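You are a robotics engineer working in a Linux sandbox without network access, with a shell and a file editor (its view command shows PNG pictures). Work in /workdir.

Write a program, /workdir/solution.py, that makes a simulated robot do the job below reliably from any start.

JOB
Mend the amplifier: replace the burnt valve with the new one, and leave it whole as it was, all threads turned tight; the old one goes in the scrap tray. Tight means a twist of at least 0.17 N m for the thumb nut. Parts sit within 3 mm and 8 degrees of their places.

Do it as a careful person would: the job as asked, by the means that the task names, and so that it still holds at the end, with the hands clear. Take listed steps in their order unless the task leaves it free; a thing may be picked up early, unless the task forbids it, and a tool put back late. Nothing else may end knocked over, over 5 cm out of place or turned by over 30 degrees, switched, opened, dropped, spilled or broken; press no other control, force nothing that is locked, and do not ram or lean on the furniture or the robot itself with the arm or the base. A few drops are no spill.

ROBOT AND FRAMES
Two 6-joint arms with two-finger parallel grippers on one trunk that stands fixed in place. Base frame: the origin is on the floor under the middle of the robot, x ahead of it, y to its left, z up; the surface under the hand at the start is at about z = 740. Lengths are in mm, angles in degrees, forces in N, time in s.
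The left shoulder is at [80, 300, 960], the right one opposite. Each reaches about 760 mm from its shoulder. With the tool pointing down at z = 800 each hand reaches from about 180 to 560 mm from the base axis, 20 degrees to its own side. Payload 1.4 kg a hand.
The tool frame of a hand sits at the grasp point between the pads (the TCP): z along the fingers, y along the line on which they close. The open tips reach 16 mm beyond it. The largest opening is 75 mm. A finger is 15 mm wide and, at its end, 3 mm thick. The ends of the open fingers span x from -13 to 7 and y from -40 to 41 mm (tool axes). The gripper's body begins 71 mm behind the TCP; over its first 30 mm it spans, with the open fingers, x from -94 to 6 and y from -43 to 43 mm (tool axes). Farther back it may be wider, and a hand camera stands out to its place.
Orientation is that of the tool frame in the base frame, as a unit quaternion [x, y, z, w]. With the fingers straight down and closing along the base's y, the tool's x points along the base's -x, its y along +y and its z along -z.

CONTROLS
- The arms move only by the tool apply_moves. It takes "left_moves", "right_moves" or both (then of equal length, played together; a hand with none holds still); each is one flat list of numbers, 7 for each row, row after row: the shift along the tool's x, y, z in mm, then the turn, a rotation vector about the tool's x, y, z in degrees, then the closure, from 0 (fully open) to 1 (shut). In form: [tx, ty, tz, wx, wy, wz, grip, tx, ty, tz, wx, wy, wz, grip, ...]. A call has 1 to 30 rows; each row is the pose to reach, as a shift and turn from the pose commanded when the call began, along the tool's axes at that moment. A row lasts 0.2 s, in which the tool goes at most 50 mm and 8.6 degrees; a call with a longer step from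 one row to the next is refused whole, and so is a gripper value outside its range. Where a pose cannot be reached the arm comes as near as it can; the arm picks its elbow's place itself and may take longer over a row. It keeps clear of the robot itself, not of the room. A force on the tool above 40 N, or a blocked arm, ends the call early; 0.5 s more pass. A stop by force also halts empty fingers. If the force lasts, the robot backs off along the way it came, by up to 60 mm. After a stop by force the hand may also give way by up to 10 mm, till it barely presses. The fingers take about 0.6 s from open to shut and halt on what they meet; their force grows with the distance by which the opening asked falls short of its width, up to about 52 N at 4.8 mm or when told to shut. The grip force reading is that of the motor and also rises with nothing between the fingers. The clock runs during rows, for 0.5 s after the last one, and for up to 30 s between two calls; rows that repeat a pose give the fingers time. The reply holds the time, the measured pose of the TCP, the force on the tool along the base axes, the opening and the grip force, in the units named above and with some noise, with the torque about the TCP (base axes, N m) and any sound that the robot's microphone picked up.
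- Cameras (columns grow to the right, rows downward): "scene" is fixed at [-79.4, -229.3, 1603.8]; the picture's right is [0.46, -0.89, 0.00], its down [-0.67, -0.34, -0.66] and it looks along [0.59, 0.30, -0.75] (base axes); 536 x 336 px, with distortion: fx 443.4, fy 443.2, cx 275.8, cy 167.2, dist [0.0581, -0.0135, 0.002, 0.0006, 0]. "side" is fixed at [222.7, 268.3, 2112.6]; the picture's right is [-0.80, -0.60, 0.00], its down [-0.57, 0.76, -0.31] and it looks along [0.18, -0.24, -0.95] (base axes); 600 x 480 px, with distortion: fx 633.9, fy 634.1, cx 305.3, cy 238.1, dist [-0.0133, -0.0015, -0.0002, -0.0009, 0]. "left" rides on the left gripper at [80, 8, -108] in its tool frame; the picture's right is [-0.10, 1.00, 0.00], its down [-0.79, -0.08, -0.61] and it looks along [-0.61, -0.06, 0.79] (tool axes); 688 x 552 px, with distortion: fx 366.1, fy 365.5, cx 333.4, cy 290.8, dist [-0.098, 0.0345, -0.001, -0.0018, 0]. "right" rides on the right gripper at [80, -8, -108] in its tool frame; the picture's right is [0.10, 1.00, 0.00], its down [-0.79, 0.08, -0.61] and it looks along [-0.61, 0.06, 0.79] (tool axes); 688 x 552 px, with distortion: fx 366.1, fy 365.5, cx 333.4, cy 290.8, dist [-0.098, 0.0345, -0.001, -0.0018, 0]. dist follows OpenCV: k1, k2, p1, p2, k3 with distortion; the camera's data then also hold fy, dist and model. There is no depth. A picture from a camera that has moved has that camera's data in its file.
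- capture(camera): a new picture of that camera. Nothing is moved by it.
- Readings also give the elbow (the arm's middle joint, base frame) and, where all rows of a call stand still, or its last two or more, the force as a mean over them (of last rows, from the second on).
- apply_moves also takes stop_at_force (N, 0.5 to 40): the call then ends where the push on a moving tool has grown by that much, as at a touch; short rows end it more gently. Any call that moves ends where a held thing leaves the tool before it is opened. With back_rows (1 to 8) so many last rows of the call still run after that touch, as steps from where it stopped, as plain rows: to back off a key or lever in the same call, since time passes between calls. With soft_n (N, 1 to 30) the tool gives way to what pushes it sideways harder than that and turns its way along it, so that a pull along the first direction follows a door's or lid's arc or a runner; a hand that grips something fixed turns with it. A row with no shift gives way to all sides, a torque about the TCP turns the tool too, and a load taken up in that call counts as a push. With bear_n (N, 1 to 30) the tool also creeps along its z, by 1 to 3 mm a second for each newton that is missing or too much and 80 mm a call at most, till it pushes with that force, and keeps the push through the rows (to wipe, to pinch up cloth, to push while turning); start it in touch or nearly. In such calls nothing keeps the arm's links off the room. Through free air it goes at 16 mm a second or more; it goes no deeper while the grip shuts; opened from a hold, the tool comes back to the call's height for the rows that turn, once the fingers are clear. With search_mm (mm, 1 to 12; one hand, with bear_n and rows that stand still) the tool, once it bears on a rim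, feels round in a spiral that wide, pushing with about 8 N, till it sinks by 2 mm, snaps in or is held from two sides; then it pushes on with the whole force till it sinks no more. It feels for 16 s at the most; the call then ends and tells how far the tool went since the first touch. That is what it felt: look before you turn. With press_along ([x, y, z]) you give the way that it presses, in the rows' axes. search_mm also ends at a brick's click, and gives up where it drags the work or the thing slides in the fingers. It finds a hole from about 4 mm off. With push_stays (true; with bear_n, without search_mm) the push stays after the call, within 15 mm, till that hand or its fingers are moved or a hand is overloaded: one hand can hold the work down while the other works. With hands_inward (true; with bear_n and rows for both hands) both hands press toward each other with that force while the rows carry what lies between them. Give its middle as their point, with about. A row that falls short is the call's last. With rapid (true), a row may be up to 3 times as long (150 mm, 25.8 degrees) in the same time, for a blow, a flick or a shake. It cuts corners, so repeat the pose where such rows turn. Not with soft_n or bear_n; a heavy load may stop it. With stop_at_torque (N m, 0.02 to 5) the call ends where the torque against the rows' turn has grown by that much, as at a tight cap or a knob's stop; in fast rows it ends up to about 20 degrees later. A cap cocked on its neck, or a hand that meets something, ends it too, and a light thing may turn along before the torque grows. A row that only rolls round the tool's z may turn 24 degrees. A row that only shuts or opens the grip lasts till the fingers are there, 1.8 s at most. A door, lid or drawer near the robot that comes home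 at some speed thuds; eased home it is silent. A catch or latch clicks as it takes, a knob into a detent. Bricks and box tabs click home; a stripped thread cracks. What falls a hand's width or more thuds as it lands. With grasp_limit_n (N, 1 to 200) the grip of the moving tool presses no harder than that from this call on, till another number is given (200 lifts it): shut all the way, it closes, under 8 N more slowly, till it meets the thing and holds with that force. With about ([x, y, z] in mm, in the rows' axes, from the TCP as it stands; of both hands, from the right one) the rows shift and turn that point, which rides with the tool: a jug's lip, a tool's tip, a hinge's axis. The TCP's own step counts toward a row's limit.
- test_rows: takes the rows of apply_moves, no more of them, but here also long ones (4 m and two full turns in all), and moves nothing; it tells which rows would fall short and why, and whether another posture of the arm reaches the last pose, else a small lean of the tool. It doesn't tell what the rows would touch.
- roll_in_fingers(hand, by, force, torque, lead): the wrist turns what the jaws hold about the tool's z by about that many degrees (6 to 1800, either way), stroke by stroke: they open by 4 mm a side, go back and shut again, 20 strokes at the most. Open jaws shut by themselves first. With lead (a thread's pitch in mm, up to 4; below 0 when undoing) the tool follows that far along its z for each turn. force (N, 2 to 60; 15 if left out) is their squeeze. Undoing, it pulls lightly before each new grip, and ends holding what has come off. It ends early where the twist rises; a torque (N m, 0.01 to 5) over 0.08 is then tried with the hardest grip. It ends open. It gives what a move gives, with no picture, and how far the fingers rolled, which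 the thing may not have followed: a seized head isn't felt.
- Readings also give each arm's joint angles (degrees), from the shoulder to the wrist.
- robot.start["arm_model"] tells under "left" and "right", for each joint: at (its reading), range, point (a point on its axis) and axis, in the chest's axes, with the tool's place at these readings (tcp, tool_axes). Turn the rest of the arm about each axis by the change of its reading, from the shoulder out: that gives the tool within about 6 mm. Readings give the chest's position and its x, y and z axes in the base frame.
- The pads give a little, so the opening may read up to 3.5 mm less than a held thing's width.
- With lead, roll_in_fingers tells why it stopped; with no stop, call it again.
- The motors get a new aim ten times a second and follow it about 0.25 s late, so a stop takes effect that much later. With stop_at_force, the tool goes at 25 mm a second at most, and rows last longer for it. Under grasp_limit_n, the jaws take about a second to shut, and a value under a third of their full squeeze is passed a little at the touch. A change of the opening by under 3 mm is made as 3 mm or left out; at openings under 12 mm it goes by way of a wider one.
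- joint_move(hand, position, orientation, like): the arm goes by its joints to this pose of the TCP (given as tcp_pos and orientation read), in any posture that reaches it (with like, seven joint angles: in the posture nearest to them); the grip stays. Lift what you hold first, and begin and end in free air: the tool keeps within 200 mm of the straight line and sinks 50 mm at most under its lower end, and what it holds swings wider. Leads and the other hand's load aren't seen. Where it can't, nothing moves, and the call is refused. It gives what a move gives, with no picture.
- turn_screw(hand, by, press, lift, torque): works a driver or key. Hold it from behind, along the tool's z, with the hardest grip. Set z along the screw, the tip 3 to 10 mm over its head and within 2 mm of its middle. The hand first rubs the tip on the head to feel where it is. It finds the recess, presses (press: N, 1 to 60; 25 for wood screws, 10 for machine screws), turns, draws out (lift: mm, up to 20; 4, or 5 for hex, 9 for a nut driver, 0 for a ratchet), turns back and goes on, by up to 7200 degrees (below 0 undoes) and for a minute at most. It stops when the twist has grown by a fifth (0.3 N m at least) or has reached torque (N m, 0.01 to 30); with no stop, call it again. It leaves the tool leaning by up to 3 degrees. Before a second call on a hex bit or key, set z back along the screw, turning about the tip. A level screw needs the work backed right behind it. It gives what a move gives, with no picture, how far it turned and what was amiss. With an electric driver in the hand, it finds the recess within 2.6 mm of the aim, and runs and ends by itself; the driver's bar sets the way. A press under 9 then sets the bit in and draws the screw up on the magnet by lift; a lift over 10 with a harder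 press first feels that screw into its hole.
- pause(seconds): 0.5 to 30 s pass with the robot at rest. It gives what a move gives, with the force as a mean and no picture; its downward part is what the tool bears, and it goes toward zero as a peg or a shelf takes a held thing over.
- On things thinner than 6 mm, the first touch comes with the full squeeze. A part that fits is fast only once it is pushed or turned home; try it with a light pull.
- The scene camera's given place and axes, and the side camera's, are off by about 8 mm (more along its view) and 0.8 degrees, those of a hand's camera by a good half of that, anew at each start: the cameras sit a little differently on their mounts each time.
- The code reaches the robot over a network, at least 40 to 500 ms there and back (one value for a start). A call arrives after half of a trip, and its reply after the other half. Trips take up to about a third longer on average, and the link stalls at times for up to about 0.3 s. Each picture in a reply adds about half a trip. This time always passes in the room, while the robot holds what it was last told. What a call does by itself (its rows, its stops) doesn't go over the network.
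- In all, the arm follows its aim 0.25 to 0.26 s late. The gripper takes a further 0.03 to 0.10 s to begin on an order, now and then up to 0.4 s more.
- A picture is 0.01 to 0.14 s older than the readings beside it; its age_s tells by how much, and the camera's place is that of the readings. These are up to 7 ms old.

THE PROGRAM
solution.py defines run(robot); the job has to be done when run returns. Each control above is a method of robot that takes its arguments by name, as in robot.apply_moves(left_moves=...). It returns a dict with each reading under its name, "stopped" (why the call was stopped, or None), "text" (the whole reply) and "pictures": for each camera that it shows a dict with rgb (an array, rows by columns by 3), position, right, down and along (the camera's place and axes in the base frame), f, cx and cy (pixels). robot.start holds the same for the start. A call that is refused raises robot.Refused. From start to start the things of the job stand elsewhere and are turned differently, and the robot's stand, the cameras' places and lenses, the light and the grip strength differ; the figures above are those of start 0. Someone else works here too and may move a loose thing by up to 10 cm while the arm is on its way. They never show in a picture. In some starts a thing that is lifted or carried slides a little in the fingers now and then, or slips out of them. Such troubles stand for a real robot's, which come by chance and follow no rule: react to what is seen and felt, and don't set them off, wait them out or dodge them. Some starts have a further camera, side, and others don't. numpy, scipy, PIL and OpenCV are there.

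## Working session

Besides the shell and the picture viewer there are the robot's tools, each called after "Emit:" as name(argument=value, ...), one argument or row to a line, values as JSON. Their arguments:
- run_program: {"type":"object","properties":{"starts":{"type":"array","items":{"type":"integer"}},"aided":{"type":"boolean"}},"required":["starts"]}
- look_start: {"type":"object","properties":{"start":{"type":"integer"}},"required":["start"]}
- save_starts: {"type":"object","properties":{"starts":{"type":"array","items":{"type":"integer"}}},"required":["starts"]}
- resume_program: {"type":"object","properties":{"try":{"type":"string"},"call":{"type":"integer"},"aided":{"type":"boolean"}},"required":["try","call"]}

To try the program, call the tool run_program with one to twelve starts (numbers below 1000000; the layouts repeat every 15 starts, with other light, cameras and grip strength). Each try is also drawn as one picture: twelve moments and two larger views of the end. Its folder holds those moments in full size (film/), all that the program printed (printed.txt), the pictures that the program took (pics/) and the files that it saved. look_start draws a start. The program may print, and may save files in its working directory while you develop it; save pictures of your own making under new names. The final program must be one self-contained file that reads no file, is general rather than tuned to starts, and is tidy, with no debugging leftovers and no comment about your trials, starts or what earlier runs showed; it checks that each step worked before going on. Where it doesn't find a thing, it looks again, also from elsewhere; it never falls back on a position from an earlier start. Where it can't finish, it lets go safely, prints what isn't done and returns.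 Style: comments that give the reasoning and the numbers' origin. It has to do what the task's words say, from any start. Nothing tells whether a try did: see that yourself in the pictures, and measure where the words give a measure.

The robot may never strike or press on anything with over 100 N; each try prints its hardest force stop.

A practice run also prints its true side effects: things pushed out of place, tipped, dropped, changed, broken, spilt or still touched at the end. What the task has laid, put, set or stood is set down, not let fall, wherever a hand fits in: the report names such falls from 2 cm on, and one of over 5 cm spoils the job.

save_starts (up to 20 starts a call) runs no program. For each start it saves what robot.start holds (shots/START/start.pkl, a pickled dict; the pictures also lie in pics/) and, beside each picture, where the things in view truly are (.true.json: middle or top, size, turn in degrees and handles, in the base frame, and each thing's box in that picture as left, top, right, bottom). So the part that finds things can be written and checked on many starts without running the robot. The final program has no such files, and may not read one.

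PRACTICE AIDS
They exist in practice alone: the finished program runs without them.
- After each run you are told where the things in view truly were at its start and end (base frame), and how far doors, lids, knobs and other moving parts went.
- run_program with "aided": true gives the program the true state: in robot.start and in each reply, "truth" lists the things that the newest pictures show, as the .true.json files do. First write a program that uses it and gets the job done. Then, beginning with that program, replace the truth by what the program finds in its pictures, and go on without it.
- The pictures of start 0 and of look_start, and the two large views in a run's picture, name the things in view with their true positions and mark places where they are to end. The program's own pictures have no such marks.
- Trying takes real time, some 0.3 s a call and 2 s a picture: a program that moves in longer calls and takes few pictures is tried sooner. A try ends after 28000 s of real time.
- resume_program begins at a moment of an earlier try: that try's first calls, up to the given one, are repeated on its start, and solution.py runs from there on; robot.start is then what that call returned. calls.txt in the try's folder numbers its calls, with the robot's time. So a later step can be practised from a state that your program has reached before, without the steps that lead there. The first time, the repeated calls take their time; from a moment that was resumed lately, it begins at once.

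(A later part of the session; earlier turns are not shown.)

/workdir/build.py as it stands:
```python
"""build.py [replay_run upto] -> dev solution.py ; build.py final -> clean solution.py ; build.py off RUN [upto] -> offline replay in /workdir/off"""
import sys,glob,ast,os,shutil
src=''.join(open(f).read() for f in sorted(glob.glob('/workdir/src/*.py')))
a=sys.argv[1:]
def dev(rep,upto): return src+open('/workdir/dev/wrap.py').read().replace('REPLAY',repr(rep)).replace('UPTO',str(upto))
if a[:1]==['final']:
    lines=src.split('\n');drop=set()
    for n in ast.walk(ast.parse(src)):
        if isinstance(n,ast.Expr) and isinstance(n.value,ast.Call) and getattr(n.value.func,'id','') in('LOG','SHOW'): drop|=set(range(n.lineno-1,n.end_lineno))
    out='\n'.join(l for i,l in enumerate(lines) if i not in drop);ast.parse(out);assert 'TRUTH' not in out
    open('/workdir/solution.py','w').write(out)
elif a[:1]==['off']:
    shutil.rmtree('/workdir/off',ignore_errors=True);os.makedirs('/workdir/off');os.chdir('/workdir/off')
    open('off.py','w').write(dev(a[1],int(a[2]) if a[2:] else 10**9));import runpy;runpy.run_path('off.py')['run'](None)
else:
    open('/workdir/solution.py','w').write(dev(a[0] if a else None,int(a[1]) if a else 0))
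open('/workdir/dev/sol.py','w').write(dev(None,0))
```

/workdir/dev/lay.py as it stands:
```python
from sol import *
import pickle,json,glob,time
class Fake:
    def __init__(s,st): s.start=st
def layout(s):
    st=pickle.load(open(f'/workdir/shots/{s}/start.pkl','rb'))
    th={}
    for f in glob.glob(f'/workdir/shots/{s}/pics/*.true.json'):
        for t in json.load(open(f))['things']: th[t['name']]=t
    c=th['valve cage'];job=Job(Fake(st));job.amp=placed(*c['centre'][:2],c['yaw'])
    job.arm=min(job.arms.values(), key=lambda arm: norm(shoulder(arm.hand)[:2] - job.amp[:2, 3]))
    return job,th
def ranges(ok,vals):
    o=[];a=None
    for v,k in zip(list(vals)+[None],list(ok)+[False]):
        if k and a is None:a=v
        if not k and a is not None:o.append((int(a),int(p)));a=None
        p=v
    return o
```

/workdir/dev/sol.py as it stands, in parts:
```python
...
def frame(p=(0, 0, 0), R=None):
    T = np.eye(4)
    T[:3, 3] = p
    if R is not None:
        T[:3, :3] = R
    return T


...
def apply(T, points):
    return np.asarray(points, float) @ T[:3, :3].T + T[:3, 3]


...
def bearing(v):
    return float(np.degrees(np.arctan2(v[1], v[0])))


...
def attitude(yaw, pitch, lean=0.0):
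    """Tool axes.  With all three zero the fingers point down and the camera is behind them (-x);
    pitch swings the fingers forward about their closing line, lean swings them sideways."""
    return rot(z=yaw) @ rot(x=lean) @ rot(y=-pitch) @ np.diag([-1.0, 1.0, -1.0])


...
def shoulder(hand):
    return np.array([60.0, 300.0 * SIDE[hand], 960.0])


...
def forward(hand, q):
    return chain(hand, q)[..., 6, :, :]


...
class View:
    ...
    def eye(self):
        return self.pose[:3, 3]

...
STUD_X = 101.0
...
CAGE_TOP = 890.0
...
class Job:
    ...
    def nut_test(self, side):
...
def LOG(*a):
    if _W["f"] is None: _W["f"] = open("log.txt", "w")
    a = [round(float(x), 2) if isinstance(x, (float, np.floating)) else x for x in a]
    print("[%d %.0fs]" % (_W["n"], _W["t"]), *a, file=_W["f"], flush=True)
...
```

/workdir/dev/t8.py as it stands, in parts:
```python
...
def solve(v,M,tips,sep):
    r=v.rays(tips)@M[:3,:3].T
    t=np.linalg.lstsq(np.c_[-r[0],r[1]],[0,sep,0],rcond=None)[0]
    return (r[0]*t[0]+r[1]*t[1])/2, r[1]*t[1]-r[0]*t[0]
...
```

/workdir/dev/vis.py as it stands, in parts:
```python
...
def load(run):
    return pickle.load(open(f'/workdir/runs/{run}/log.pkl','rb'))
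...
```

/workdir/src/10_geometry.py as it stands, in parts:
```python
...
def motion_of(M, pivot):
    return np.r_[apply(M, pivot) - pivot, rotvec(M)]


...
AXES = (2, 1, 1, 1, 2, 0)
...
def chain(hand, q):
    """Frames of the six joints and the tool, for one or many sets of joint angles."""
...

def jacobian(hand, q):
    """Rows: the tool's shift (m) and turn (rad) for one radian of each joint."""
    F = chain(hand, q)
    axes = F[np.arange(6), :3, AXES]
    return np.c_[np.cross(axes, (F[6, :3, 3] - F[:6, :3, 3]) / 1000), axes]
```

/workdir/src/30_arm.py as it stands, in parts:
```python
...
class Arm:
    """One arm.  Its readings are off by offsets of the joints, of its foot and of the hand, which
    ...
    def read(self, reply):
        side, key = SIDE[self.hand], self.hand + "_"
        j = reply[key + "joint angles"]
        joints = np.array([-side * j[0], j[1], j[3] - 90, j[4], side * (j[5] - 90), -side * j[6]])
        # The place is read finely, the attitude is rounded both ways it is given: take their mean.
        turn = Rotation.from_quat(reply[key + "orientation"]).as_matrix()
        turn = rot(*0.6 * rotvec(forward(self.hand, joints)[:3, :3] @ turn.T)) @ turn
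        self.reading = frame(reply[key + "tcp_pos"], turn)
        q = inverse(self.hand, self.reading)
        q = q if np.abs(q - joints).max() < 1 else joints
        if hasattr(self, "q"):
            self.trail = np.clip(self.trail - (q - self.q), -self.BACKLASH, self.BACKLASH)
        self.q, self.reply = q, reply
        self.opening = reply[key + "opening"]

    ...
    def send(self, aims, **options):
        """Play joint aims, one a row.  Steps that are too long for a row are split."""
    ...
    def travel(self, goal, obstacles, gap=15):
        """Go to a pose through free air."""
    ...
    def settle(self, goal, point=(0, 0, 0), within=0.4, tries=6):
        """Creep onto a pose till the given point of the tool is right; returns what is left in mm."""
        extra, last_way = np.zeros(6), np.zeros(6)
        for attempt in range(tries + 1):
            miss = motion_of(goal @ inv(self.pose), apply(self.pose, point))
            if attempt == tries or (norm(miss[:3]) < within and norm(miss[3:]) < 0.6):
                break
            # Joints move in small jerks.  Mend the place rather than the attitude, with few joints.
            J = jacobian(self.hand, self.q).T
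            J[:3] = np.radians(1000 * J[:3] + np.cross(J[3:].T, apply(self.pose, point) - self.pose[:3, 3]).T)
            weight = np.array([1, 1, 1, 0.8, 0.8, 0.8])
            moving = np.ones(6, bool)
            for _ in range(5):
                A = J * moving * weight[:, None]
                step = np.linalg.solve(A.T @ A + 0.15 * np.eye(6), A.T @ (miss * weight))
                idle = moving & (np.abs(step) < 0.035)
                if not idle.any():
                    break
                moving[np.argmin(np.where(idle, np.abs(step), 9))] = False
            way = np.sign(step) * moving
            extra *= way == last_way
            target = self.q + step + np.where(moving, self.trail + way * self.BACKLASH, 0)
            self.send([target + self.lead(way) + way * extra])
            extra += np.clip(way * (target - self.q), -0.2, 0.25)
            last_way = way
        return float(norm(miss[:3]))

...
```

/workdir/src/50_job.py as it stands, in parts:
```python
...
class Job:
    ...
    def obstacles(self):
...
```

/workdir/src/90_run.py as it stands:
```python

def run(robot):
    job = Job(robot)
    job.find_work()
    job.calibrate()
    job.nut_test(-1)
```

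```bash
cd /workdir && d=$(ls -d runs/* | tail -1); grep -v -e ' cal ' -e '    x ' $d/log.txt | cut -c1-230 | head -70
```

```text
[4 4s] amp [ 447.64 -166.79] -134.37 [0.5068408361664412, 0.48533265104232887]
[25 50s] tips [221.67 225.5  443.02 244.25] [ 0.14 78.6   0.08] [-11.49  -0.01  10.47] [-0.76 -0.05  1.23]
[28 56s] hover 0.56 [ 1.07 -0.16  1.08]
[29 59s] down [-1.72  1.93 -1.3 ] yaw -59.35 open 39.9 0.5 F [6.8, 4.6, 4.0] T [-0.15, 0.1, -0.07] aim-q [-0.58 -0.47  0.37 -0.7   0.73 -0.62]
[35 64s] settle 0.92
[35 64s] settled [-0.06 -0.35 -0.85] yaw -59.99 open 39.9 0.1 F [6.1, 4.4, 5.5] T [-0.05, 0.18, -0.02] aim-q [-0.08 -0.2   1.09 -1.17 -0.95 -0.03]
[36 65s] gripped [ 0.66  0.01 -0.69] yaw -59.99 open 22.8 24.4 F [-1.4, -0.5, -0.1] T [0.07, -0.08, 0.02] aim-q [-0.01  0.16 -0.17  0.13 -0.07  0.05]
[38 69s] turned [-0.55  3.05 -2.02] yaw 59.61 open 22.0 22.5 F [-7.8, -1.9, -0.7] T [-0.03, 0.14, -0.08] aim-q [-0.64  1.52 -1.89  1.81  0.47 -1.55]
[39 70s] pulled [-0.21  3.12 -0.23] yaw 59.78 open 22.0 22.0 F [-2.5, -0.6, -0.5] T [0.0, -0.19, 0.0] aim-q [-0.13 -0.07 -1.5   1.23 -0.    0.19]
[40 70s] [([496.0, -99.0, 897.0], -21.0, 0), ([354.0, -242.0, 897.0], -135.0, 0)]
[44 77s] down [-0.24 -0.52  0.94] yaw -60.52 open 36.0 0.0 F [0.9, -0.4, 2.3] T [-0.03, 0.05, 0.07] aim-q [ 0.21  1.6   0.32 -0.71 -0.22  0.61]
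[50 82s] settle 0.59
[50 82s] settled [-0.48 -0.34 -0.07] yaw -59.99 open 36.0 0.1 F [-6.2, -3.5, -1.6] T [-0.04, 0.07, -0.03] aim-q [ 0.1   1.3  -1.2  -0.87 -0.04  0.01]
[51 83s] gripped [ 0.1  -0.05  0.45] yaw -59.99 open 22.8 24.2 F [-2.2, -1.1, -1.2] T [-0.04, 0.06, 0.02] aim-q [ 0.    0.08 -0.03 -0.16 -0.03 -0.01]
[52 87s] turned [-0.85  1.11 -0.97] yaw 59.48 open 22.8 23.8 F [-8.6, -2.5, -0.2] T [-0.01, -0.11, -0.06] aim-q [-0.57  1.7  -1.92  1.55  0.81 -1.54]
[53 88s] pulled [-0.58  1.38  1.16] yaw 60.11 open 22.8 23.1 F [-2.3, -0.9, -0.1] T [0.06, -0.08, 0.08] aim-q [-0.05 -0.24 -1.18  0.88 -0.12  0.64]
[54 88s] [([496.0, -99.0, 897.0], 98.0, 0), ([354.0, -242.0, 897.0], -135.0, 0)]
[58 95s] down [1.36 0.2  2.89] yaw -60.46 open 35.7 0.1 F [2.8, 0.7, 2.0] T [-0.08, 0.09, 0.03] aim-q [ 0.29  0.86  0.99 -1.19  0.97  0.65]
[64 100s] settle 1.47
[64 100s] settled [-0.63 -0.25 -1.31] yaw -59.89 open 35.7 0.0 F [6.9, 4.5, 2.1] T [-0.01, -0.02, -0.07] aim-q [ 0.03 -1.48  0.49  0.9  -0.   -0.85]
[65 101s] gripped [-0.46  0.06 -1.68] yaw -59.82 open 22.8 24.7 F [-0.9, -0.7, -0.7] T [0.0, -0.06, -0.02] aim-q [ 0.04  0.09 -0.37  0.06 -0.12  0.08]
[66 105s] turned [-0.81  0.7  -2.21] yaw 59.68 open 22.8 23.7 F [-5.3, -0.2, -0.3] T [-0.09, 0.11, -0.1] aim-q [-0.52  1.31 -1.6   1.16  0.78 -1.29]
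[67 106s] pulled [-0.7   0.67 -1.8 ] yaw 59.84 open 22.8 24.5 F [-4.0, -1.5, -2.1] T [0.05, -0.06, -0.01] aim-q [-0.14  0.17 -2.02  1.57  0.05  0.17]
[68 106s] [([496.0, -99.0, 898.0], -142.0, 0), ([354.0, -242.0, 897.0], -135.0, 0)]
[72 113s] down [0.48 0.6  3.29] yaw -60.28 open 35.7 0.0 F [-3.1, -1.7, 0.2] T [0.01, 0.02, 0.06] aim-q [ 0.02  1.67 -0.34  0.86 -0.03  0.71]
[75 116s] settle 0.33
[75 116s] settled [-0.09  0.15  0.28] yaw -59.92 open 35.7 0.0 F [-1.2, -1.2, 0.4] T [0.03, -0.03, -0.01] aim-q [-0.02  0.13 -0.02  0.66  0.07 -0.09]
[76 117s] gripped [0.05 0.15 0.29] yaw -59.93 open 22.4 25.0 F [3.7, 1.6, 1.7] T [-0.04, 0.08, 0.0] aim-q [ 0.01  0.22 -0.36  0.01 -0.03  0.11]
[77 121s] turned [-0.84  1.13 -0.18] yaw 59.4 open 22.4 25.3 F [-7.1, -1.3, -0.5] T [-0.09, 0.13, -0.1] aim-q [-0.54  1.81 -2.03  1.57  0.73 -1.62]
[78 122s] pulled [-0.71  1.12  0.54] yaw 59.66 open 22.4 24.5 F [-3.3, -0.3, -1.7] T [0.07, -0.24, 0.03] aim-q [-0.12  0.11 -1.95  1.51 -0.01  0.28]
[79 122s] [([496.0, -99.0, 898.0], -23.0, 0), ([354.0, -242.0, 897.0], -135.0, 0)]
[83 129s] down [0.75 0.56 4.14] yaw -60.28 open 36.4 0.1 F [-0.3, 0.0, 2.4] T [-0.03, 0.11, 0.08] aim-q [-0.02  1.44  1.01 -1.27 -0.02  0.76]
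[86 131s] settle 0.36
[86 131s] settled [0.01 0.03 0.36] yaw -59.94 open 36.4 0.1 F [-2.8, -1.4, 0.7] T [0.02, -0.03, 0.0] aim-q [ 0.06  1.4  -0.    0.83 -0.04  0.07]
[87 132s] gripped [-0.24 -0.03  0.44] yaw -59.93 open 23.1 22.8 F [-0.2, -0.5, -1.1] T [-0.04, 0.02, -0.03] aim-q [ 0.04  0.15 -0.34 -0.1  -0.19 -0.08]
[88 136s] turned [-0.68  0.5  -0.18] yaw 59.76 open 22.8 22.2 F [-8.3, -1.5, 0.0] T [-0.09, 0.0, -0.11] aim-q [-0.58  1.05 -1.04  0.63  0.99 -1.22]
[89 138s] pulled [-0.85  0.37 -0.2 ] yaw 59.97 open 22.8 22.2 F [-8.1, -2.3, -3.8] T [0.07, -0.07, 0.03] aim-q [-0.15  0.31 -2.2   1.67 -0.01  0.22]
[90 138s] [([496.0, -99.0, 898.0], 96.0, 0), ([354.0, -242.0, 897.0], -135.0, 0)]
[94 145s] down [0.01 0.23 1.27] yaw -60.38 open 36.0 0.1 F [-1.1, -1.3, 1.0] T [0.02, 0.1, 0.05] aim-q [ 0.16  1.79 -0.08 -0.43 -0.89  0.75]
[100 150s] settle 1.91
[100 150s] settled [-1.01 -0.45 -1.57] yaw -60.12 open 36.0 0.1 F [-1.6, -0.2, -0.4] T [-0.03, 0.1, 0.06] aim-q [-0.09  0.1  -0.42 -0.6   0.06  0.86]
[101 151s] gripped [-0.68 -0.26 -1.54] yaw -60.17 open 22.8 24.4 F [0.0, 0.2, 0.4] T [0.03, 0.03, -0.02] aim-q [ 0.09  0.14 -0.43  0.14 -0.17  0.01]
[102 155s] turned [-0.81  0.9  -0.83] yaw 59.66 open 22.8 24.3 F [-7.8, -2.1, 0.1] T [-0.11, -0.03, -0.09] aim-q [-0.59  0.8  -0.75  0.42  0.91 -1.36]
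[103 156s] pulled [-1.14  0.71 -0.87] yaw 59.9 open 22.8 24.2 F [-8.6, -2.6, -3.0] T [0.02, -0.2, -0.03] aim-q [-0.07  0.32 -2.21  1.63 -0.01  0.25]
[104 156s] [([496.0, -99.0, 899.0], -142.0, 0), ([354.0, -242.0, 897.0], -135.0, 0)]
[108 163s] down [0.58 0.73 3.85] yaw -60.3 open 35.7 0.1 F [-0.9, -1.2, 2.2] T [-0.04, 0.05, 0.04] aim-q [-0.05  1.48  0.88 -1.17  0.18  0.73]
[112 167s] settle 0.32
[112 167s] settled [-0.24  0.21 -0.06] yaw -60.05 open 36.0 0.3 F [0.4, 0.5, -1.5] T [0.01, -0.03, 0.01] aim-q [ 0.01 -1.13 -1.07  0.63  0.09  0.84]
[113 168s] gripped [-0.12  0.24 -0.43] yaw -60.06 open 22.4 25.5 F [0.9, 0.6, 1.5] T [0.13, -0.06, -0.01] aim-q [ 0.01 -0.   -0.29 -0.05 -0.03  0.03]
[114 172s] turned [-0.84  1.28 -1.76] yaw 59.55 open 22.4 24.9 F [-8.4, -1.9, -0.3] T [0.01, -0.1, -0.09] aim-q [-0.62  1.41 -1.88  1.5   0.9  -1.52]
[115 173s] pulled [-0.77  1.2  -0.83] yaw 59.92 open 22.4 24.4 F [-3.5, -0.6, -0.4] T [-0.01, -0.08, 0.04] aim-q [-0.1   0.06 -1.94  1.47 -0.01  0.4 ]
[116 173s] [([496.0, -99.0, 899.0], -22.0, 0), ([354.0, -242.0, 897.0], -135.0, 0)]
[120 180s] down [1.36 0.29 1.84] yaw -60.25 open 36.4 0.1 F [5.0, 1.8, 0.5] T [0.0, 0.09, 0.04] aim-q [ 0.33 -0.55  0.81 -0.91 -0.57  0.88]
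[126 185s] settle 0.14
[126 185s] settled [-0.14 -0.04  0.03] yaw -59.76 open 36.0 0.0 F [7.0, 4.8, 2.0] T [0.04, 0.08, -0.02] aim-q [-0.02 -0.8   0.2   1.6   0.04 -0.82]
[127 186s] gripped [-0.32 -0.15 -0.66] yaw -59.71 open 22.8 23.6 F [-1.0, 0.0, -1.0] T [0.03, 0.03, 0.05] aim-q [ 0.05  0.25 -0.6   0.28 -0.17  0.12]
[128 190s] turned [-0.89  0.52 -0.31] yaw 59.45 open 22.8 23.1 F [-7.6, -2.0, -0.3] T [-0.01, 0.07, -0.06] aim-q [-0.6   1.76 -2.12  1.74  1.07 -1.57]
[129 192s] pulled [-0.94  0.4   0.08] yaw 59.69 open 22.8 23.7 F [-6.0, -1.6, -3.3] T [0.06, -0.08, 0.02] aim-q [-0.12  0.1  -1.85  1.55  0.01  0.26]
[130 192s] [([496.0, -99.0, 899.0], 96.0, 0), ([354.0, -242.0, 897.0], -135.0, 0)]
[134 198s] down [0.58 0.11 1.93] yaw -60.19 open 35.7 0.0 F [1.2, 0.6, 2.3] T [0.02, 0.12, 0.05] aim-q [ 0.11  1.51  0.34 -0.59 -0.82  0.96]
[140 203s] settle 0.84
[140 203s] settled [0.43 0.37 0.63] yaw -59.67 open 35.7 0.0 F [0.1, 0.0, -1.7] T [-0.01, -0.07, -0.05] aim-q [ 0.06 -1.01 -1.5   0.96  0.77 -0.7 ]
[141 204s] gripped [-0.09  0.09  0.46] yaw -59.59 open 22.8 23.5 F [-0.3, -1.0, 0.0] T [-0.03, 0.03, 0.03] aim-q [ 0.09  0.01 -0.29 -0.09 -0.1   0.19]
[142 208s] turned [-0.65  0.74 -0.83] yaw 59.68 open 22.8 23.7 F [-8.3, -3.1, 0.3] T [0.0, -0.02, -0.11] aim-q [-0.49  1.48 -1.77  1.43  0.7  -1.27]
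[143 210s] pulled [-1.01  0.54  0.27] yaw 59.8 open 22.8 23.2 F [-8.9, -2.9, -5.4] T [0.05, -0.13, -0.02] aim-q [-0.07  0.05 -1.85  1.44  0.02  0.12]
[144 210s] [([496.0, -99.0, 900.0], -144.0, 0), ([354.0, -242.0, 897.0], -135.0, 0)]
[148 217s] down [-0.03  0.17  4.43] yaw -60.34 open 36.0 0.1 F [-3.3, -3.1, -0.8] T [-0.01, -0.05, 0.08] aim-q [ 0.04  1.84 -1.35  0.87  0.16  0.87]
[152 220s] settle 0.35
[152 220s] settled [ 0.28  0.19 -0.11] yaw -60.11 open 36.0 0.1 F [-0.7, -0.7, -1.9] T [0.0, -0.01, 0.01] aim-q [ 0.02 -0.96 -1.32  0.91  0.   -0.14]
[153 221s] gripped [ 0.26 -0.18 -0.1 ] yaw -60.22 open 22.4 25.6 F [3.1, 2.1, 1.3] T [-0.01, 0.02, 0.01] aim-q [-0.03  0.1  -0.39  0.04  0.02  0.02]
```

```bash
cd /workdir
cat > src/60_nuts.py <<'E'

    def joint_test(self):
        arm = self.arm
        centre = apply(self.amp, (-STUD_X, 0, CAGE_TOP + 60))
        out = bearing(centre[:2] - shoulder(arm.hand)[:2])
        arm.travel(frame(centre, attitude(out - 30, 25)), self.obstacles())
        q0 = arm.q.copy()

        def go(d, n=1):
            arm.send(np.linspace(arm.aim, q0 + d, n + 1)[1:])
            LOG("aim", float(d), "q", arm.q - q0, "aim-q", arm.aim - arm.q)

        def wait(t):
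            arm.read(self.robot.pause(seconds=t))
            LOG("wait", t, "q", arm.q - q0, "aim-q", arm.aim - arm.q)
        go(-3.0)
        go(2.0)
        wait(0.5); wait(0.5); wait(3)
        for d in np.arange(2.1, 3.05, 0.1):
            go(d)
        wait(2)
        for d in np.arange(2.0, -0.7, -0.2):
            go(d)
        wait(2)
        go(-3.0, 10)
        wait(2)
        go(0.0, 10)
        wait(2)
        go(3.0, 1)
        wait(2)
        for k in range(3):
            go(0.5)
            go(3.0)
E
python3 - <<'E'
s=open('/workdir/src/90_run.py').read().replace("job.nut_test(-1)","job.joint_test()")
open('/workdir/src/90_run.py','w').write(s)
E
python3 build.py 007_start0 25
```

```text
(no output)
```

Emit:
resume_program(
  try="007_start0",
  call=25,
)

```text
start 0: the program ran to its end; ended at 119 s after 44 calls; force stops 0; side effects: none; picture: runs/008_start0/film.png
truly, at the start (base frame, mm): valve cage middle [425.0, -170.0, 860.0], turned -135.0 degrees; preamp valve middle [467.0, -128.0, 821.0], turned -135.0 degrees; new valve middle [414.0, -79.0, 755.0], turned 144.0 degrees; rectifier valve middle [383.0, -213.0, 826.0], turned -135.0 degrees; thumb nut middle [496.0, -99.0, 897.0], turned -135.0 degrees; thumb nut middle [354.0, -242.0, 897.0], turned -135.0 degrees; burnt valve middle [425.0, -170.0, 831.0], turned -135.0 degrees; amp scrap top [660.0, -9.0, 744.0], turned 168.0 degrees; amplifier chassis middle [448.0, -193.0, 822.0], turned -135.0 degrees; amplifier tone knob middle [352.0, -180.0, 775.0], turned to -135.0 degrees (shut -135.0, open 135.0); red bar magnet middle [319.0, -401.0, 752.0], turned -135.0 degrees; blue bar magnet middle [349.0, -431.0, 752.0], turned -135.0 degrees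; brass base plate middle [270.0, -352.0, 760.0], turned -135.0 degrees; amplifier volume knob middle [386.0, -146.0, 775.0], turned to -135.0 degrees (shut -135.0, open 135.0); bass pickup cover middle [395.0, -482.0, 750.0], turned -135.0 degrees; cream bobbin middle [163.0, -441.0, 746.0], turned -135.0 degrees
truly, at the end (base frame, mm): valve cage middle [425.0, -170.0, 860.0], turned -135.0 degrees; preamp valve middle [467.0, -128.0, 821.0], turned -135.0 degrees; new valve middle [414.0, -79.0, 755.0], turned 144.0 degrees; rectifier valve middle [383.0, -213.0, 826.0], turned -135.0 degrees; thumb nut middle [496.0, -99.0, 897.0], turned -135.0 degrees; thumb nut middle [354.0, -242.0, 897.0], turned -135.0 degrees; burnt valve middle [425.0, -170.0, 831.0], turned -135.0 degrees; amp scrap top [660.0, -9.0, 744.0], turned 168.0 degrees; amplifier volume knob middle [386.0, -146.0, 775.0], turned to -135.0 degrees (shut -135.0, open 135.0); amplifier chassis middle [448.0, -193.0, 822.0], turned -135.0 degrees; amplifier tone knob middle [352.0, -180.0, 775.0], turned to -135.0 degrees (shut -135.0, open 135.0); scrap tray middle [660.0, -9.0, 753.0], turned 168.0 degrees; leaflet middle [709.0, -285.0, 873.0], turned -124.0 degrees; brass base plate middle [270.0, -352.0, 760.0], turned -135.0 degrees; red bar magnet middle [319.0, -401.0, 752.0], turned -135.0 degrees; blue bar magnet middle [349.0, -431.0, 752.0], turned -135.0 degrees
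truly, parts that move: amplifier tone knob turns from -135 (shut) to 135 (open) degrees: -135 at the start, -135 to -135 on the way, -135 at the end; amplifier volume knob turns from -135 (shut) to 135 (open) degrees: -135 at the start, -135 to -135 on the way, -135 at the end
```

```bash
cd /workdir && d=$(ls -d runs/* | tail -1); echo $d; grep -v -e ' cal ' -e '    x ' $d/log.txt | cut -c1-230 | head -70
```

```text
runs/008_start0
[4 4s] amp [ 447.64 -166.79] -134.37 [0.5068408361664412, 0.48533265104232887]
[25 50s] tips [221.67 225.5  443.02 244.25] [ 0.14 78.6   0.08] [-11.49  -0.01  10.47] [-0.76 -0.05  1.23]
[27 68s] aim -3.0 q [-2.77 -1.05 -1.47 -1.91 -1.87 -1.77] aim-q [-0.23 -1.95 -1.53 -1.09 -1.13 -1.23]
[28 69s] aim 2.0 q [1.59 0.92 0.97 0.94 1.18 0.92] aim-q [0.41 1.08 1.03 1.06 0.82 1.08]
[29 70s] wait 0.5 q [1.62 0.98 1.   1.43 1.38 1.3 ] aim-q [0.38 1.02 1.   0.57 0.62 0.7 ]
[30 71s] wait 0.5 q [1.62 1.02 0.97 1.48 1.38 1.3 ] aim-q [0.38 0.98 1.03 0.52 0.62 0.7 ]
[31 75s] wait 3 q [1.64 1.   1.2  1.3  1.43 1.23] aim-q [0.36 1.   0.8  0.7  0.57 0.77]
[32 75s] aim 2.1 q [1.68 1.17 1.24 1.57 1.4  1.44] aim-q [0.42 0.93 0.86 0.53 0.7  0.66]
[33 76s] aim 2.2 q [1.7  1.18 1.23 1.66 1.57 1.48] aim-q [0.5  1.02 0.97 0.54 0.63 0.72]
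[34 77s] aim 2.3 q [1.7  1.2  1.86 1.6  1.64 1.57] aim-q [0.6  1.1  0.44 0.7  0.66 0.73]
[35 78s] aim 2.4 q [1.75 1.15 1.95 1.6  1.93 1.7 ] aim-q [0.65 1.25 0.45 0.8  0.47 0.7 ]
[36 79s] aim 2.5 q [2.01 1.16 2.01 1.55 1.85 1.85] aim-q [0.49 1.34 0.49 0.95 0.65 0.65]
[37 80s] aim 2.6 q [2.04 1.17 1.99 1.78 2.14 1.86] aim-q [0.56 1.43 0.61 0.82 0.46 0.74]
[38 80s] aim 2.7 q [2.18 1.3  2.17 1.77 2.1  1.95] aim-q [0.52 1.4  0.53 0.93 0.6  0.75]
[39 81s] aim 2.8 q [2.26 1.68 1.89 2.45 2.44 2.03] aim-q [0.54 1.12 0.91 0.35 0.36 0.77]
[40 82s] aim 2.9 q [2.37 1.73 1.89 2.47 2.43 2.14] aim-q [0.53 1.17 1.01 0.43 0.47 0.76]
[41 83s] aim 3.0 q [2.56 1.82 2.24 2.31 2.42 2.23] aim-q [0.44 1.18 0.76 0.69 0.58 0.77]
[42 85s] wait 2 q [2.58 1.93 2.16 2.45 2.43 2.26] aim-q [0.42 1.07 0.84 0.55 0.57 0.74]
[43 86s] aim 2.0 q [2.24 1.9  2.12 2.44 2.25 2.12] aim-q [-0.24  0.1  -0.12 -0.44 -0.25 -0.12]
[44 87s] aim 1.8 q [2.17 1.89 2.09 2.45 2.22 2.15] aim-q [-0.37 -0.09 -0.29 -0.65 -0.42 -0.35]
[45 88s] aim 1.6 q [2.12 1.92 1.97 2.54 2.22 2.16] aim-q [-0.52 -0.32 -0.37 -0.94 -0.62 -0.56]
[46 88s] aim 1.4 q [2.04 1.88 1.97 2.53 2.14 2.12] aim-q [-0.64 -0.48 -0.57 -1.13 -0.74 -0.72]
[47 89s] aim 1.2 q [1.76 1.76 2.14 2.21 2.05 2.05] aim-q [-0.56 -0.56 -0.94 -1.01 -0.85 -0.85]
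[48 90s] aim 1.0 q [1.43 1.7  1.87 1.88 1.99 1.79] aim-q [-0.43 -0.7  -0.87 -0.88 -0.99 -0.79]
[49 91s] aim 0.8 q [1.36 1.73 1.48 1.84 1.66 1.41] aim-q [-0.56 -0.93 -0.68 -1.04 -0.86 -0.61]
[50 92s] aim 0.6 q [1.05 1.8  1.26 1.69 1.53 1.39] aim-q [-0.45 -1.2  -0.66 -1.09 -0.93 -0.79]
[51 92s] aim 0.4 q [0.74 1.78 0.73 1.56 1.54 1.05] aim-q [-0.34 -1.38 -0.33 -1.16 -1.14 -0.65]
[52 93s] aim 0.2 q [0.66 1.61 0.95 1.3  1.13 0.72] aim-q [-0.46 -1.41 -0.75 -1.1  -0.93 -0.52]
[53 94s] aim 0.0 q [0.51 1.76 0.61 1.26 0.99 0.66] aim-q [-0.51 -1.76 -0.61 -1.26 -0.99 -0.66]
[54 95s] aim -0.2 q [0.42 1.61 0.8  0.59 0.55 0.67] aim-q [-0.62 -1.81 -1.   -0.79 -0.75 -0.87]
[55 96s] aim -0.4 q [0.08 1.51 0.73 0.34 0.52 0.36] aim-q [-0.48 -1.91 -1.13 -0.74 -0.92 -0.76]
[56 96s] aim -0.6 q [-0.04  1.45  0.64  0.21  0.15  0.15] aim-q [-0.56 -2.05 -1.24 -0.81 -0.75 -0.75]
[57 99s] wait 2 q [-0.06  1.48  0.41  0.3  -0.    0.16] aim-q [-0.54 -2.08 -1.01 -0.9  -0.6  -0.76]
[58 102s] aim -3.0 q [-2.47 -0.9  -2.14 -1.84 -2.12 -2.23] aim-q [-0.53 -2.1  -0.86 -1.16 -0.88 -0.77]
[59 104s] wait 2 q [-2.55 -1.32 -2.1  -2.23 -2.11 -2.19] aim-q [-0.45 -1.68 -0.9  -0.77 -0.89 -0.81]
[60 107s] aim 0.0 q [-0.5  -1.24 -0.32 -1.16 -0.71 -0.81] aim-q [0.5  1.24 0.32 1.16 0.71 0.81]
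[61 109s] wait 2 q [-0.48 -1.2  -0.26 -1.05 -0.69 -0.65] aim-q [0.48 1.2  0.26 1.05 0.69 0.65]
[62 110s] aim 3.0 q [2.73 2.1  2.11 1.97 2.1  1.94] aim-q [0.27 0.9  0.89 1.03 0.9  1.06]
[63 113s] wait 2 q [2.79 2.05 2.39 2.08 2.32 2.35] aim-q [0.21 0.95 0.61 0.92 0.68 0.65]
[64 114s] aim 0.5 q [0.93 1.91 1.33 1.87 1.44 1.61] aim-q [-0.43 -1.41 -0.83 -1.37 -0.94 -1.11]
[65 115s] aim 3.0 q [2.51 2.01 2.46 1.83 2.3  2.06] aim-q [0.49 0.99 0.54 1.17 0.7  0.94]
[66 116s] aim 0.5 q [0.84 1.87 1.52 1.67 1.5  1.51] aim-q [-0.34 -1.37 -1.02 -1.17 -1.   -1.01]
[67 117s] aim 3.0 q [2.64 2.1  1.75 2.15 2.24 2.29] aim-q [0.36 0.9  1.25 0.85 0.76 0.71]
[68 118s] aim 0.5 q [0.94 1.95 1.12 1.98 1.52 1.57] aim-q [-0.44 -1.45 -0.62 -1.48 -1.02 -1.07]
[69 119s] aim 3.0 q [2.39 2.05 2.1  2.08 2.37 2.15] aim-q [0.61 0.95 0.9  0.92 0.63 0.85]
[69 119s] real time 25.02
```

```bash
cd /workdir/dev && cat > t12.py <<'E'
from sol import *
import pickle
L=pickle.load(open('/workdir/runs/008_start0/log.pkl','rb'))['log']
for i,e in enumerate(L[27:58]):
    r=e['r'];j=r['right_joint angles'];q=np.array([j[0],j[1],j[3]-90,j[4],-(j[5]-90),j[6]])
    F=forward('right',q)
    print(i+28,e['name'][:5],q,r['right_tcp_pos'],r['right_orientation'],F[:3,3]-r['right_tcp_pos'],r['right_elbow'],r['right_contact_force'])
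E
python3 t12.py
```

```text
28 apply [ 28.8  35.  -22.2  55.8 -10.8  30.6] [481.8, -78.7, 941.1] [0.032, 0.978, 0.01, 0.206] [0.18 0.23 0.67] [210.0, -217.0, 1176.0] [0.5, -0.6, 1.9]
29 pause [ 28.8  35.1 -22.1  56.2 -10.6  30.9] [479.5, -78.8, 940.0] [0.035, 0.979, 0.01, 0.201] [0.37 0.06 0.06] [211.0, -216.9, 1176.0] [-0.1, -0.1, 1.1]
30 pause [ 28.8  35.1 -22.   56.2 -10.6  30.9] [479.4, -78.8, 939.8] [0.035, 0.979, 0.01, 0.201] [ 0.11 -0.14 -0.27] [211.0, -216.9, 1176.0] [0.8, -1.3, 2.1]
31 pause [ 28.9  35.1 -22.   56.2 -10.6  30.9] [479.1, -78.7, 938.9] [0.034, 0.979, 0.01, 0.2] [0.02 0.49 0.63] [211.0, -216.9, 1176.0] [-0.1, -0.5, 1.0]
32 apply [ 28.9  35.2 -21.6  56.2 -10.6  31.1] [477.8, -79.0, 937.1] [0.035, 0.98, 0.008, 0.197] [-0.16  0.13 -0.46] [211.0, -216.9, 1176.0] [0.8, 1.4, 2.0]
33 apply [ 28.9  35.2 -21.6  56.3 -10.4  31.1] [477.2, -78.5, 937.0] [0.035, 0.98, 0.009, 0.196] [-0.2  -0.06 -0.47] [211.0, -216.9, 1176.0] [-1.0, -1.5, 0.3]
34 apply [ 28.9  35.2 -21.   56.3 -10.4  31.2] [475.0, -79.4, 933.6] [0.035, 0.981, 0.008, 0.191] [-0.2  -0.3  -0.19] [211.0, -216.9, 1176.0] [-0.3, -0.3, 1.6]
35 apply [ 28.9  35.2 -21.   56.3 -10.1  31.3] [474.1, -78.4, 933.5] [0.035, 0.981, 0.01, 0.189] [ 0.29 -0.45 -0.12] [211.0, -216.9, 1176.0] [-0.7, -0.6, 0.5]
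36 apply [ 29.2  35.2 -21.   56.3 -10.2  31.5] [473.2, -76.6, 933.2] [0.034, 0.981, 0.01, 0.189] [ 0.18 -0.19  0.19] [210.0, -216.0, 1175.9] [0.2, -0.9, 1.2]
37 apply [ 29.2  35.2 -21.   56.5  -9.9  31.5] [471.9, -76.1, 933.0] [0.033, 0.982, 0.011, 0.186] [ 0.32 -0.32  0.2 ] [210.0, -216.0, 1175.9] [-0.6, -1.0, 1.6]
38 apply [ 29.4  35.4 -21.   56.6  -9.9  31.6] [470.7, -75.5, 931.0] [0.033, 0.982, 0.009, 0.184] [0.3  0.34 0.56] [211.0, -215.2, 1175.0] [-0.6, -0.7, 0.9]
39 apply [ 29.5  35.7 -21.   57.1  -9.6  31.7] [468.3, -74.9, 929.0] [0.032, 0.984, 0.009, 0.177] [-0.08  0.19 -0.17] [210.9, -214.0, 1174.0] [-1.4, -2.1, 0.7]
40 apply [ 29.6  35.7 -20.9  57.1  -9.6  31.8] [467.8, -74.1, 928.6] [0.032, 0.984, 0.009, 0.177] [-0.35 -0.04 -0.27] [210.9, -214.0, 1174.0] [-0.6, -1.1, 1.8]
41 apply [ 29.8  35.9 -20.8  57.1  -9.6  31.9] [466.3, -73.2, 926.2] [0.031, 0.984, 0.008, 0.175] [-0.11  0.29  0.07] [212.2, -213.1, 1174.0] [-2.2, -0.9, 0.8]
42 pause [ 29.8  36.  -20.8  57.2  -9.6  31.9] [465.9, -73.1, 925.7] [0.031, 0.984, 0.008, 0.174] [-0.12 -0.05 -0.28] [212.2, -213.1, 1174.0] [-0.5, -1.5, 1.0]
43 apply [ 29.5  35.9 -20.8  57.2  -9.8  31.8] [467.7, -76.0, 926.1] [0.033, 0.984, 0.006, 0.175] [-0.41  0.16  0.11] [211.9, -213.9, 1173.7] [-1.0, -0.3, 0.9]
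44 apply [ 29.4  35.9 -20.8  57.2  -9.8  31.8] [468.1, -76.5, 926.4] [0.034, 0.984, 0.006, 0.176] [-0.42 -0.05 -0.19] [211.9, -213.9, 1173.7] [0.4, 0.5, -0.1]
45 apply [ 29.3  35.9 -20.8  57.2  -9.8  31.8] [468.4, -76.8, 926.7] [0.034, 0.984, 0.006, 0.176] [-0.33 -0.46 -0.49] [211.9, -213.9, 1173.7] [-1.5, 0.6, -0.7]
46 apply [ 29.3  35.9 -20.9  57.2  -9.9  31.8] [468.9, -77.6, 927.0] [0.035, 0.984, 0.005, 0.176] [-0.31  0.29 -0.27] [211.9, -214.9, 1173.9] [-2.7, -0.6, -1.1]
47 apply [ 29.   35.8 -20.9  57.  -10.   31.7] [470.7, -79.5, 927.3] [0.037, 0.983, 0.005, 0.178] [-0.03  0.15  0.35] [212.8, -215.2, 1173.9] [-2.0, -1.4, -1.8]
48 apply [ 28.6  35.8 -21.3  56.7 -10.   31.4] [474.3, -81.0, 929.4] [0.038, 0.982, 0.006, 0.183] [ 0.49 -0.02  0.51] [213.0, -216.1, 1174.0] [-1.4, 0.9, -1.2]
49 apply [ 28.6  35.8 -21.6  56.6 -10.4  31.1] [476.6, -81.8, 931.2] [0.036, 0.982, 0.005, 0.187] [0.21 0.32 0.37] [212.9, -216.9, 1174.1] [-0.9, 0.7, -1.1]
50 apply [ 28.3  35.8 -21.6  56.4 -10.5  31.1] [479.3, -83.7, 931.9] [0.039, 0.981, 0.005, 0.191] [-0.48  0.17 -0.16] [214.2, -217.0, 1173.9] [0.0, 0.7, -1.7]
51 apply [ 28.   35.8 -22.1  56.2 -10.5  30.7] [482.9, -84.9, 935.0] [0.04, 0.98, 0.007, 0.196] [-0.37  0.25 -0.51] [213.9, -218.2, 1174.0] [-2.5, -0.5, -2.0]
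52 apply [ 27.9  35.7 -22.2  56.2 -10.9  30.4] [483.9, -86.7, 935.4] [0.038, 0.979, 0.004, 0.199] [-0.08  0.26  0.46] [213.9, -218.2, 1174.0] [-1.2, 0.4, -2.0]
53 apply [ 27.7  35.7 -22.2  55.9 -11.   30.3] [486.0, -87.5, 936.1] [0.039, 0.979, 0.003, 0.201] [-0.2  -0.18  0.03] [214.0, -219.0, 1174.0] [-0.2, 1.2, -1.0]
54 apply [ 27.6  35.7 -22.3  55.4 -11.5  30.3] [488.7, -88.4, 936.9] [0.041, 0.977, 0.003, 0.207] [ 0.33 -0.17  0.29] [214.0, -219.0, 1174.0] [1.0, 0.9, -1.2]
55 apply [ 27.3  35.6 -22.4  55.2 -11.5  30. ] [491.2, -90.6, 938.3] [0.042, 0.977, 0.003, 0.211] [0.06 0.14 0.4 ] [213.9, -219.9, 1174.9] [2.3, 1.4, -1.5]
56 apply [ 27.2  35.5 -22.4  55.  -11.9  29.8] [492.9, -92.2, 939.5] [0.042, 0.976, 0.001, 0.214] [-0.01  0.17  0.27] [214.0, -221.0, 1175.1] [0.3, 0.9, -1.8]
57 pause [ 27.1  35.5 -22.5  55.  -12.   29.8] [493.7, -92.5, 940.4] [0.042, 0.976, 0.0, 0.216] [ 0.04 -0.36 -0.08] [214.0, -221.0, 1175.1] [0.9, 0.6, -2.1]
58 apply [ 24.7  33.1 -25.1  52.9 -14.1  27.4] [521.0, -110.7, 977.3] [0.053, 0.96, 0.002, 0.276] [ 0.01 -0.24  0.28] [209.0, -231.0, 1180.9] [1.6, 2.5, -0.8]
```

```bash
cd /workdir && python3 - <<'E'
s=open('src/30_arm.py').read()
a=s.index("        # The place is read finely");b=s.index('        if hasattr(self, "q"):')
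s=s[:a]+'''        self.reading = frame(reply[key + "tcp_pos"], Rotation.from_quat(reply[key + "orientation"]).as_matrix())
        # The joints are rounded to 0.1 degree, which is up to a millimetre at the tool; its place is
        # read to 0.1 mm.  Least squares gets the best of both.
        model = forward(self.hand, joints)
        weight = 0.03 / np.array([0.1, 0.1, 0.1, 0.05, 0.05, 0.05])
        A = tool_slopes(self.hand, joints) * weight[:, None]
        q = joints + np.linalg.solve(A.T @ A + np.eye(6), A.T @ (weight * motion_of(self.reading @ inv(model), model[:3, 3])))
'''+s[b:]
a=s.index("            J = jacobian(self.hand, self.q).T");b=s.index("            weight = np.array([1, 1, 1, 0.8")
s=s[:a]+"            J = tool_slopes(self.hand, self.q, point)\n"+s[b:]
open('src/30_arm.py','w').write(s)
s=open('src/10_geometry.py').read()
a=s.index("def jacobian(")
s=s[:a]+'''def tool_slopes(hand, q, point=(0, 0, 0)):
    """Columns: shift of a point of the tool and the tool's turn, for one degree of each joint."""
    F = chain(hand, q)
    axes = F[np.arange(6), :3, AXES]
    return np.c_[np.radians(np.cross(axes, apply(F[6], point) - F[:6, :3, 3])), axes].T
'''
open('src/10_geometry.py','w').write(s)
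E
python3 build.py; cd dev; cat > t12.py <<'E'
from lay import *
D=pickle.load(open('/workdir/runs/008_start0/log.pkl','rb'));L=D['log']
arm=Arm(Fake(D['start']),'right');arm.read(L[25]['r']);q0=arm.q
aims=[-3,2,2,2,2]+list(np.arange(2.1,3.05,.1))+[3]+list(np.arange(2,-.7,-.2))+[-.6,-3,-3,0,0,3,3]+[.5,3]*3
for i,(e,a) in enumerate(zip(L[26:],aims)):
    arm.read(e['r']);print(i+27,e['name'][:5],round(a,1),arm.q-q0,a-(arm.q-q0),forward('right',arm.q)[:3,3]-arm.reading[:3,3])
E
python3 t12.py
```

```text
27 apply -3 [-2.78 -1.02 -1.56 -1.8  -1.87 -1.79] [-0.22 -1.98 -1.44 -1.2  -1.13 -1.21] [ 0.03 -0.05  0.05]
28 apply 2 [1.6  0.98 0.83 1.08 1.18 0.95] [0.4  1.02 1.17 0.92 0.82 1.05] [0.   0.03 0.06]
29 pause 2 [1.61 1.02 0.92 1.51 1.39 1.29] [0.39 0.98 1.08 0.49 0.61 0.71] [ 0.11  0.01 -0.02]
30 pause 2 [1.62 1.01 0.99 1.48 1.4  1.3 ] [0.38 0.99 1.01 0.52 0.6  0.7 ] [ 0.06 -0.02 -0.03]
31 pause 2 [1.66 1.08 1.03 1.48 1.39 1.28] [0.34 0.92 0.97 0.52 0.61 0.72] [0.01 0.06 0.08]
32 apply 2.1 [1.69 1.1  1.37 1.48 1.38 1.47] [0.41 1.   0.73 0.62 0.72 0.63] [-0.02  0.01 -0.07]
33 apply 2.2 [1.7  1.1  1.36 1.56 1.58 1.49] [0.5  1.1  0.84 0.64 0.62 0.71] [-0.01 -0.03 -0.05]
34 apply 2.3 [1.71 1.13 1.96 1.54 1.62 1.59] [0.59 1.17 0.34 0.76 0.68 0.71] [-0.06 -0.04  0.01]
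35 apply 2.4 [1.75 1.12 1.99 1.58 1.93 1.68] [0.65 1.28 0.41 0.82 0.47 0.72] [ 0.04 -0.05 -0.03]
36 apply 2.5 [2.02 1.15 2.   1.58 1.83 1.87] [0.48 1.35 0.5  0.92 0.67 0.63] [-0.01 -0.01  0.01]
37 apply 2.6 [2.04 1.15 2.01 1.79 2.13 1.86] [0.56 1.45 0.59 0.81 0.47 0.74] [-0.   -0.03 -0.01]
38 apply 2.7 [2.19 1.37 2.04 1.9  2.09 1.97] [0.51 1.33 0.66 0.8  0.61 0.73] [0.04 0.04 0.03]
39 apply 2.8 [2.28 1.62 1.99 2.39 2.41 2.07] [0.52 1.18 0.81 0.41 0.39 0.73] [-0.04  0.02 -0.06]
40 apply 2.9 [2.39 1.63 2.06 2.35 2.4  2.18] [0.51 1.27 0.84 0.55 0.5  0.72] [-0.1  -0.03 -0.03]
41 apply 3.0 [2.57 1.84 2.2  2.37 2.39 2.27] [0.43 1.16 0.8  0.63 0.61 0.73] [-0.    0.05  0.02]
42 pause 3 [2.59 1.91 2.18 2.45 2.41 2.29] [0.41 1.09 0.82 0.55 0.59 0.71] [ 0.02  0.02 -0.  ]
43 apply 2.0 [2.26 1.86 2.18 2.44 2.21 2.18] [-0.26  0.14 -0.18 -0.44 -0.21 -0.18] [-0.1   0.01  0.04]
44 apply 1.8 [2.18 1.83 2.16 2.43 2.2  2.18] [-0.38 -0.03 -0.36 -0.63 -0.4  -0.38] [-0.07 -0.01  0.03]
45 apply 1.6 [2.13 1.81 2.14 2.43 2.21 2.17] [-0.53 -0.21 -0.54 -0.83 -0.61 -0.57] [-0.07 -0.06 -0.01]
46 apply 1.4 [2.06 1.82 2.07 2.47 2.1  2.17] [-0.66 -0.42 -0.67 -1.07 -0.7  -0.77] [-0.06  0.04 -0.04]
47 apply 1.2 [1.78 1.77 2.11 2.27 2.01 2.08] [-0.58 -0.57 -0.91 -1.07 -0.81 -0.88] [-0.03  0.01  0.04]
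48 apply 1.0 [1.43 1.76 1.74 2.01 2.   1.78] [-0.43 -0.76 -0.74 -1.01 -1.   -0.78] [ 0.08 -0.01  0.02]
49 apply 0.8 [1.38 1.76 1.43 1.91 1.62 1.46] [-0.58 -0.96 -0.63 -1.11 -0.82 -0.66] [-0.    0.06 -0.01]
50 apply 0.6 [1.07 1.73 1.36 1.64 1.49 1.46] [-0.47 -1.13 -0.76 -1.04 -0.89 -0.86] [-0.11  0.02  0.01]
51 apply 0.4 [0.76 1.7  0.86 1.46 1.5  1.1 ] [-0.36 -1.3  -0.46 -1.06 -1.1  -0.7 ] [-0.04  0.02 -0.06]
52 apply 0.2 [0.68 1.67 0.81 1.45 1.1  0.77] [-0.48 -1.47 -0.61 -1.25 -0.9  -0.57] [-0.01  0.05  0.09]
53 apply 0.0 [0.51 1.65 0.77 1.16 0.99 0.67] [-0.51 -1.65 -0.77 -1.16 -0.99 -0.67] [-0.11 -0.07 -0.02]
54 apply -0.2 [0.42 1.65 0.72 0.69 0.53 0.68] [-0.62 -1.85 -0.92 -0.89 -0.73 -0.88] [0.05 0.   0.02]
55 apply -0.4 [0.09 1.56 0.61 0.47 0.5  0.39] [-0.49 -1.96 -1.01 -0.87 -0.9  -0.79] [0.02 0.02 0.07]
56 apply -0.6 [-0.02  1.45  0.61  0.27  0.12  0.18] [-0.58 -2.05 -1.21 -0.87 -0.72 -0.78] [-0.02  0.02  0.03]
57 pause -0.6 [-0.06  1.43  0.48  0.26  0.    0.16] [-0.54 -2.03 -1.08 -0.86 -0.6  -0.76] [-0.03 -0.04 -0.01]
58 apply -3 [-2.48 -0.94 -2.1  -1.84 -2.1  -2.23] [-0.52 -2.06 -0.9  -1.16 -0.9  -0.77] [-0.05 -0.06  0.02]
59 pause -3 [-2.56 -1.34 -2.09 -2.21 -2.09 -2.21] [-0.44 -1.66 -0.91 -0.79 -0.91 -0.79] [ 0.01 -0.07  0.  ]
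60 apply 0 [-0.5  -1.16 -0.48 -1.01 -0.71 -0.81] [0.5  1.16 0.48 1.01 0.71 0.81] [0.1  0.02 0.04]
61 pause 0 [-0.47 -1.15 -0.38 -0.92 -0.69 -0.64] [0.47 1.15 0.38 0.92 0.69 0.64] [0.05 0.01 0.05]
62 apply 3 [2.76 2.05 2.18 1.95 2.04 2.  ] [0.24 0.95 0.82 1.05 0.96 1.  ] [-0.09  0.01  0.02]
63 pause 3 [2.8  2.07 2.31 2.17 2.3  2.38] [0.2  0.93 0.69 0.83 0.7  0.62] [-0.01  0.    0.05]
64 apply 0.5 [0.93 1.92 1.31 1.9  1.43 1.6 ] [-0.43 -1.42 -0.81 -1.4  -0.93 -1.1 ] [ 0.08 -0.01 -0.03]
65 apply 3 [2.51 2.03 2.41 1.89 2.3  2.07] [0.49 0.97 0.59 1.11 0.7  0.93] [ 0.05  0.02 -0.01]
66 apply 0.5 [0.86 1.92 1.41 1.78 1.48 1.57] [-0.36 -1.42 -0.91 -1.28 -0.98 -1.07] [0.05 0.1  0.01]
67 apply 3 [2.64 2.06 1.79 2.15 2.24 2.28] [0.36 0.94 1.21 0.85 0.76 0.72] [-0.03 -0.07  0.03]
68 apply 0.5 [0.94 1.91 1.17 1.95 1.52 1.57] [-0.44 -1.41 -0.67 -1.45 -1.02 -1.07] [ 0.02 -0.03 -0.01]
69 apply 3 [2.39 2.04 2.11 2.09 2.37 2.17] [0.61 0.96 0.89 0.91 0.63 0.83] [ 0.    0.01 -0.03]
```

```bash
cd /workdir && cat > src/60_nuts.py <<'E'

    def joint_test(self):
        arm = self.arm
        centre = apply(self.amp, (-STUD_X, 0, CAGE_TOP + 60))
        out = bearing(centre[:2] - shoulder(arm.hand)[:2])
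        arm.travel(frame(centre, attitude(out - 30, 25)), self.obstacles())
        dead = np.array([[0.5, 1.7, 0.9, 1.0, 0.8, 0.75], [0.5, 1.1, 0.8, 0.8, 0.65, 0.7]])
        mid = (dead[1] - dead[0]) / 2
        arm.send([arm.q + mid] * 3)
        for n in (1, 2):
          for amp in (0.0, 0.2, 0.4, 0.6, 0.9, 1.3):
            for way in (1, 1, 1, -1, -1, -1):
                q = arm.q
                arm.send([q + way * (dead[int(way > 0)] + amp)] * n + [q + mid] * 2)
                LOG(n, amp, way, way * (arm.q - q))
E
python3 build.py 007_start0 25
```

```text
(no output)
```

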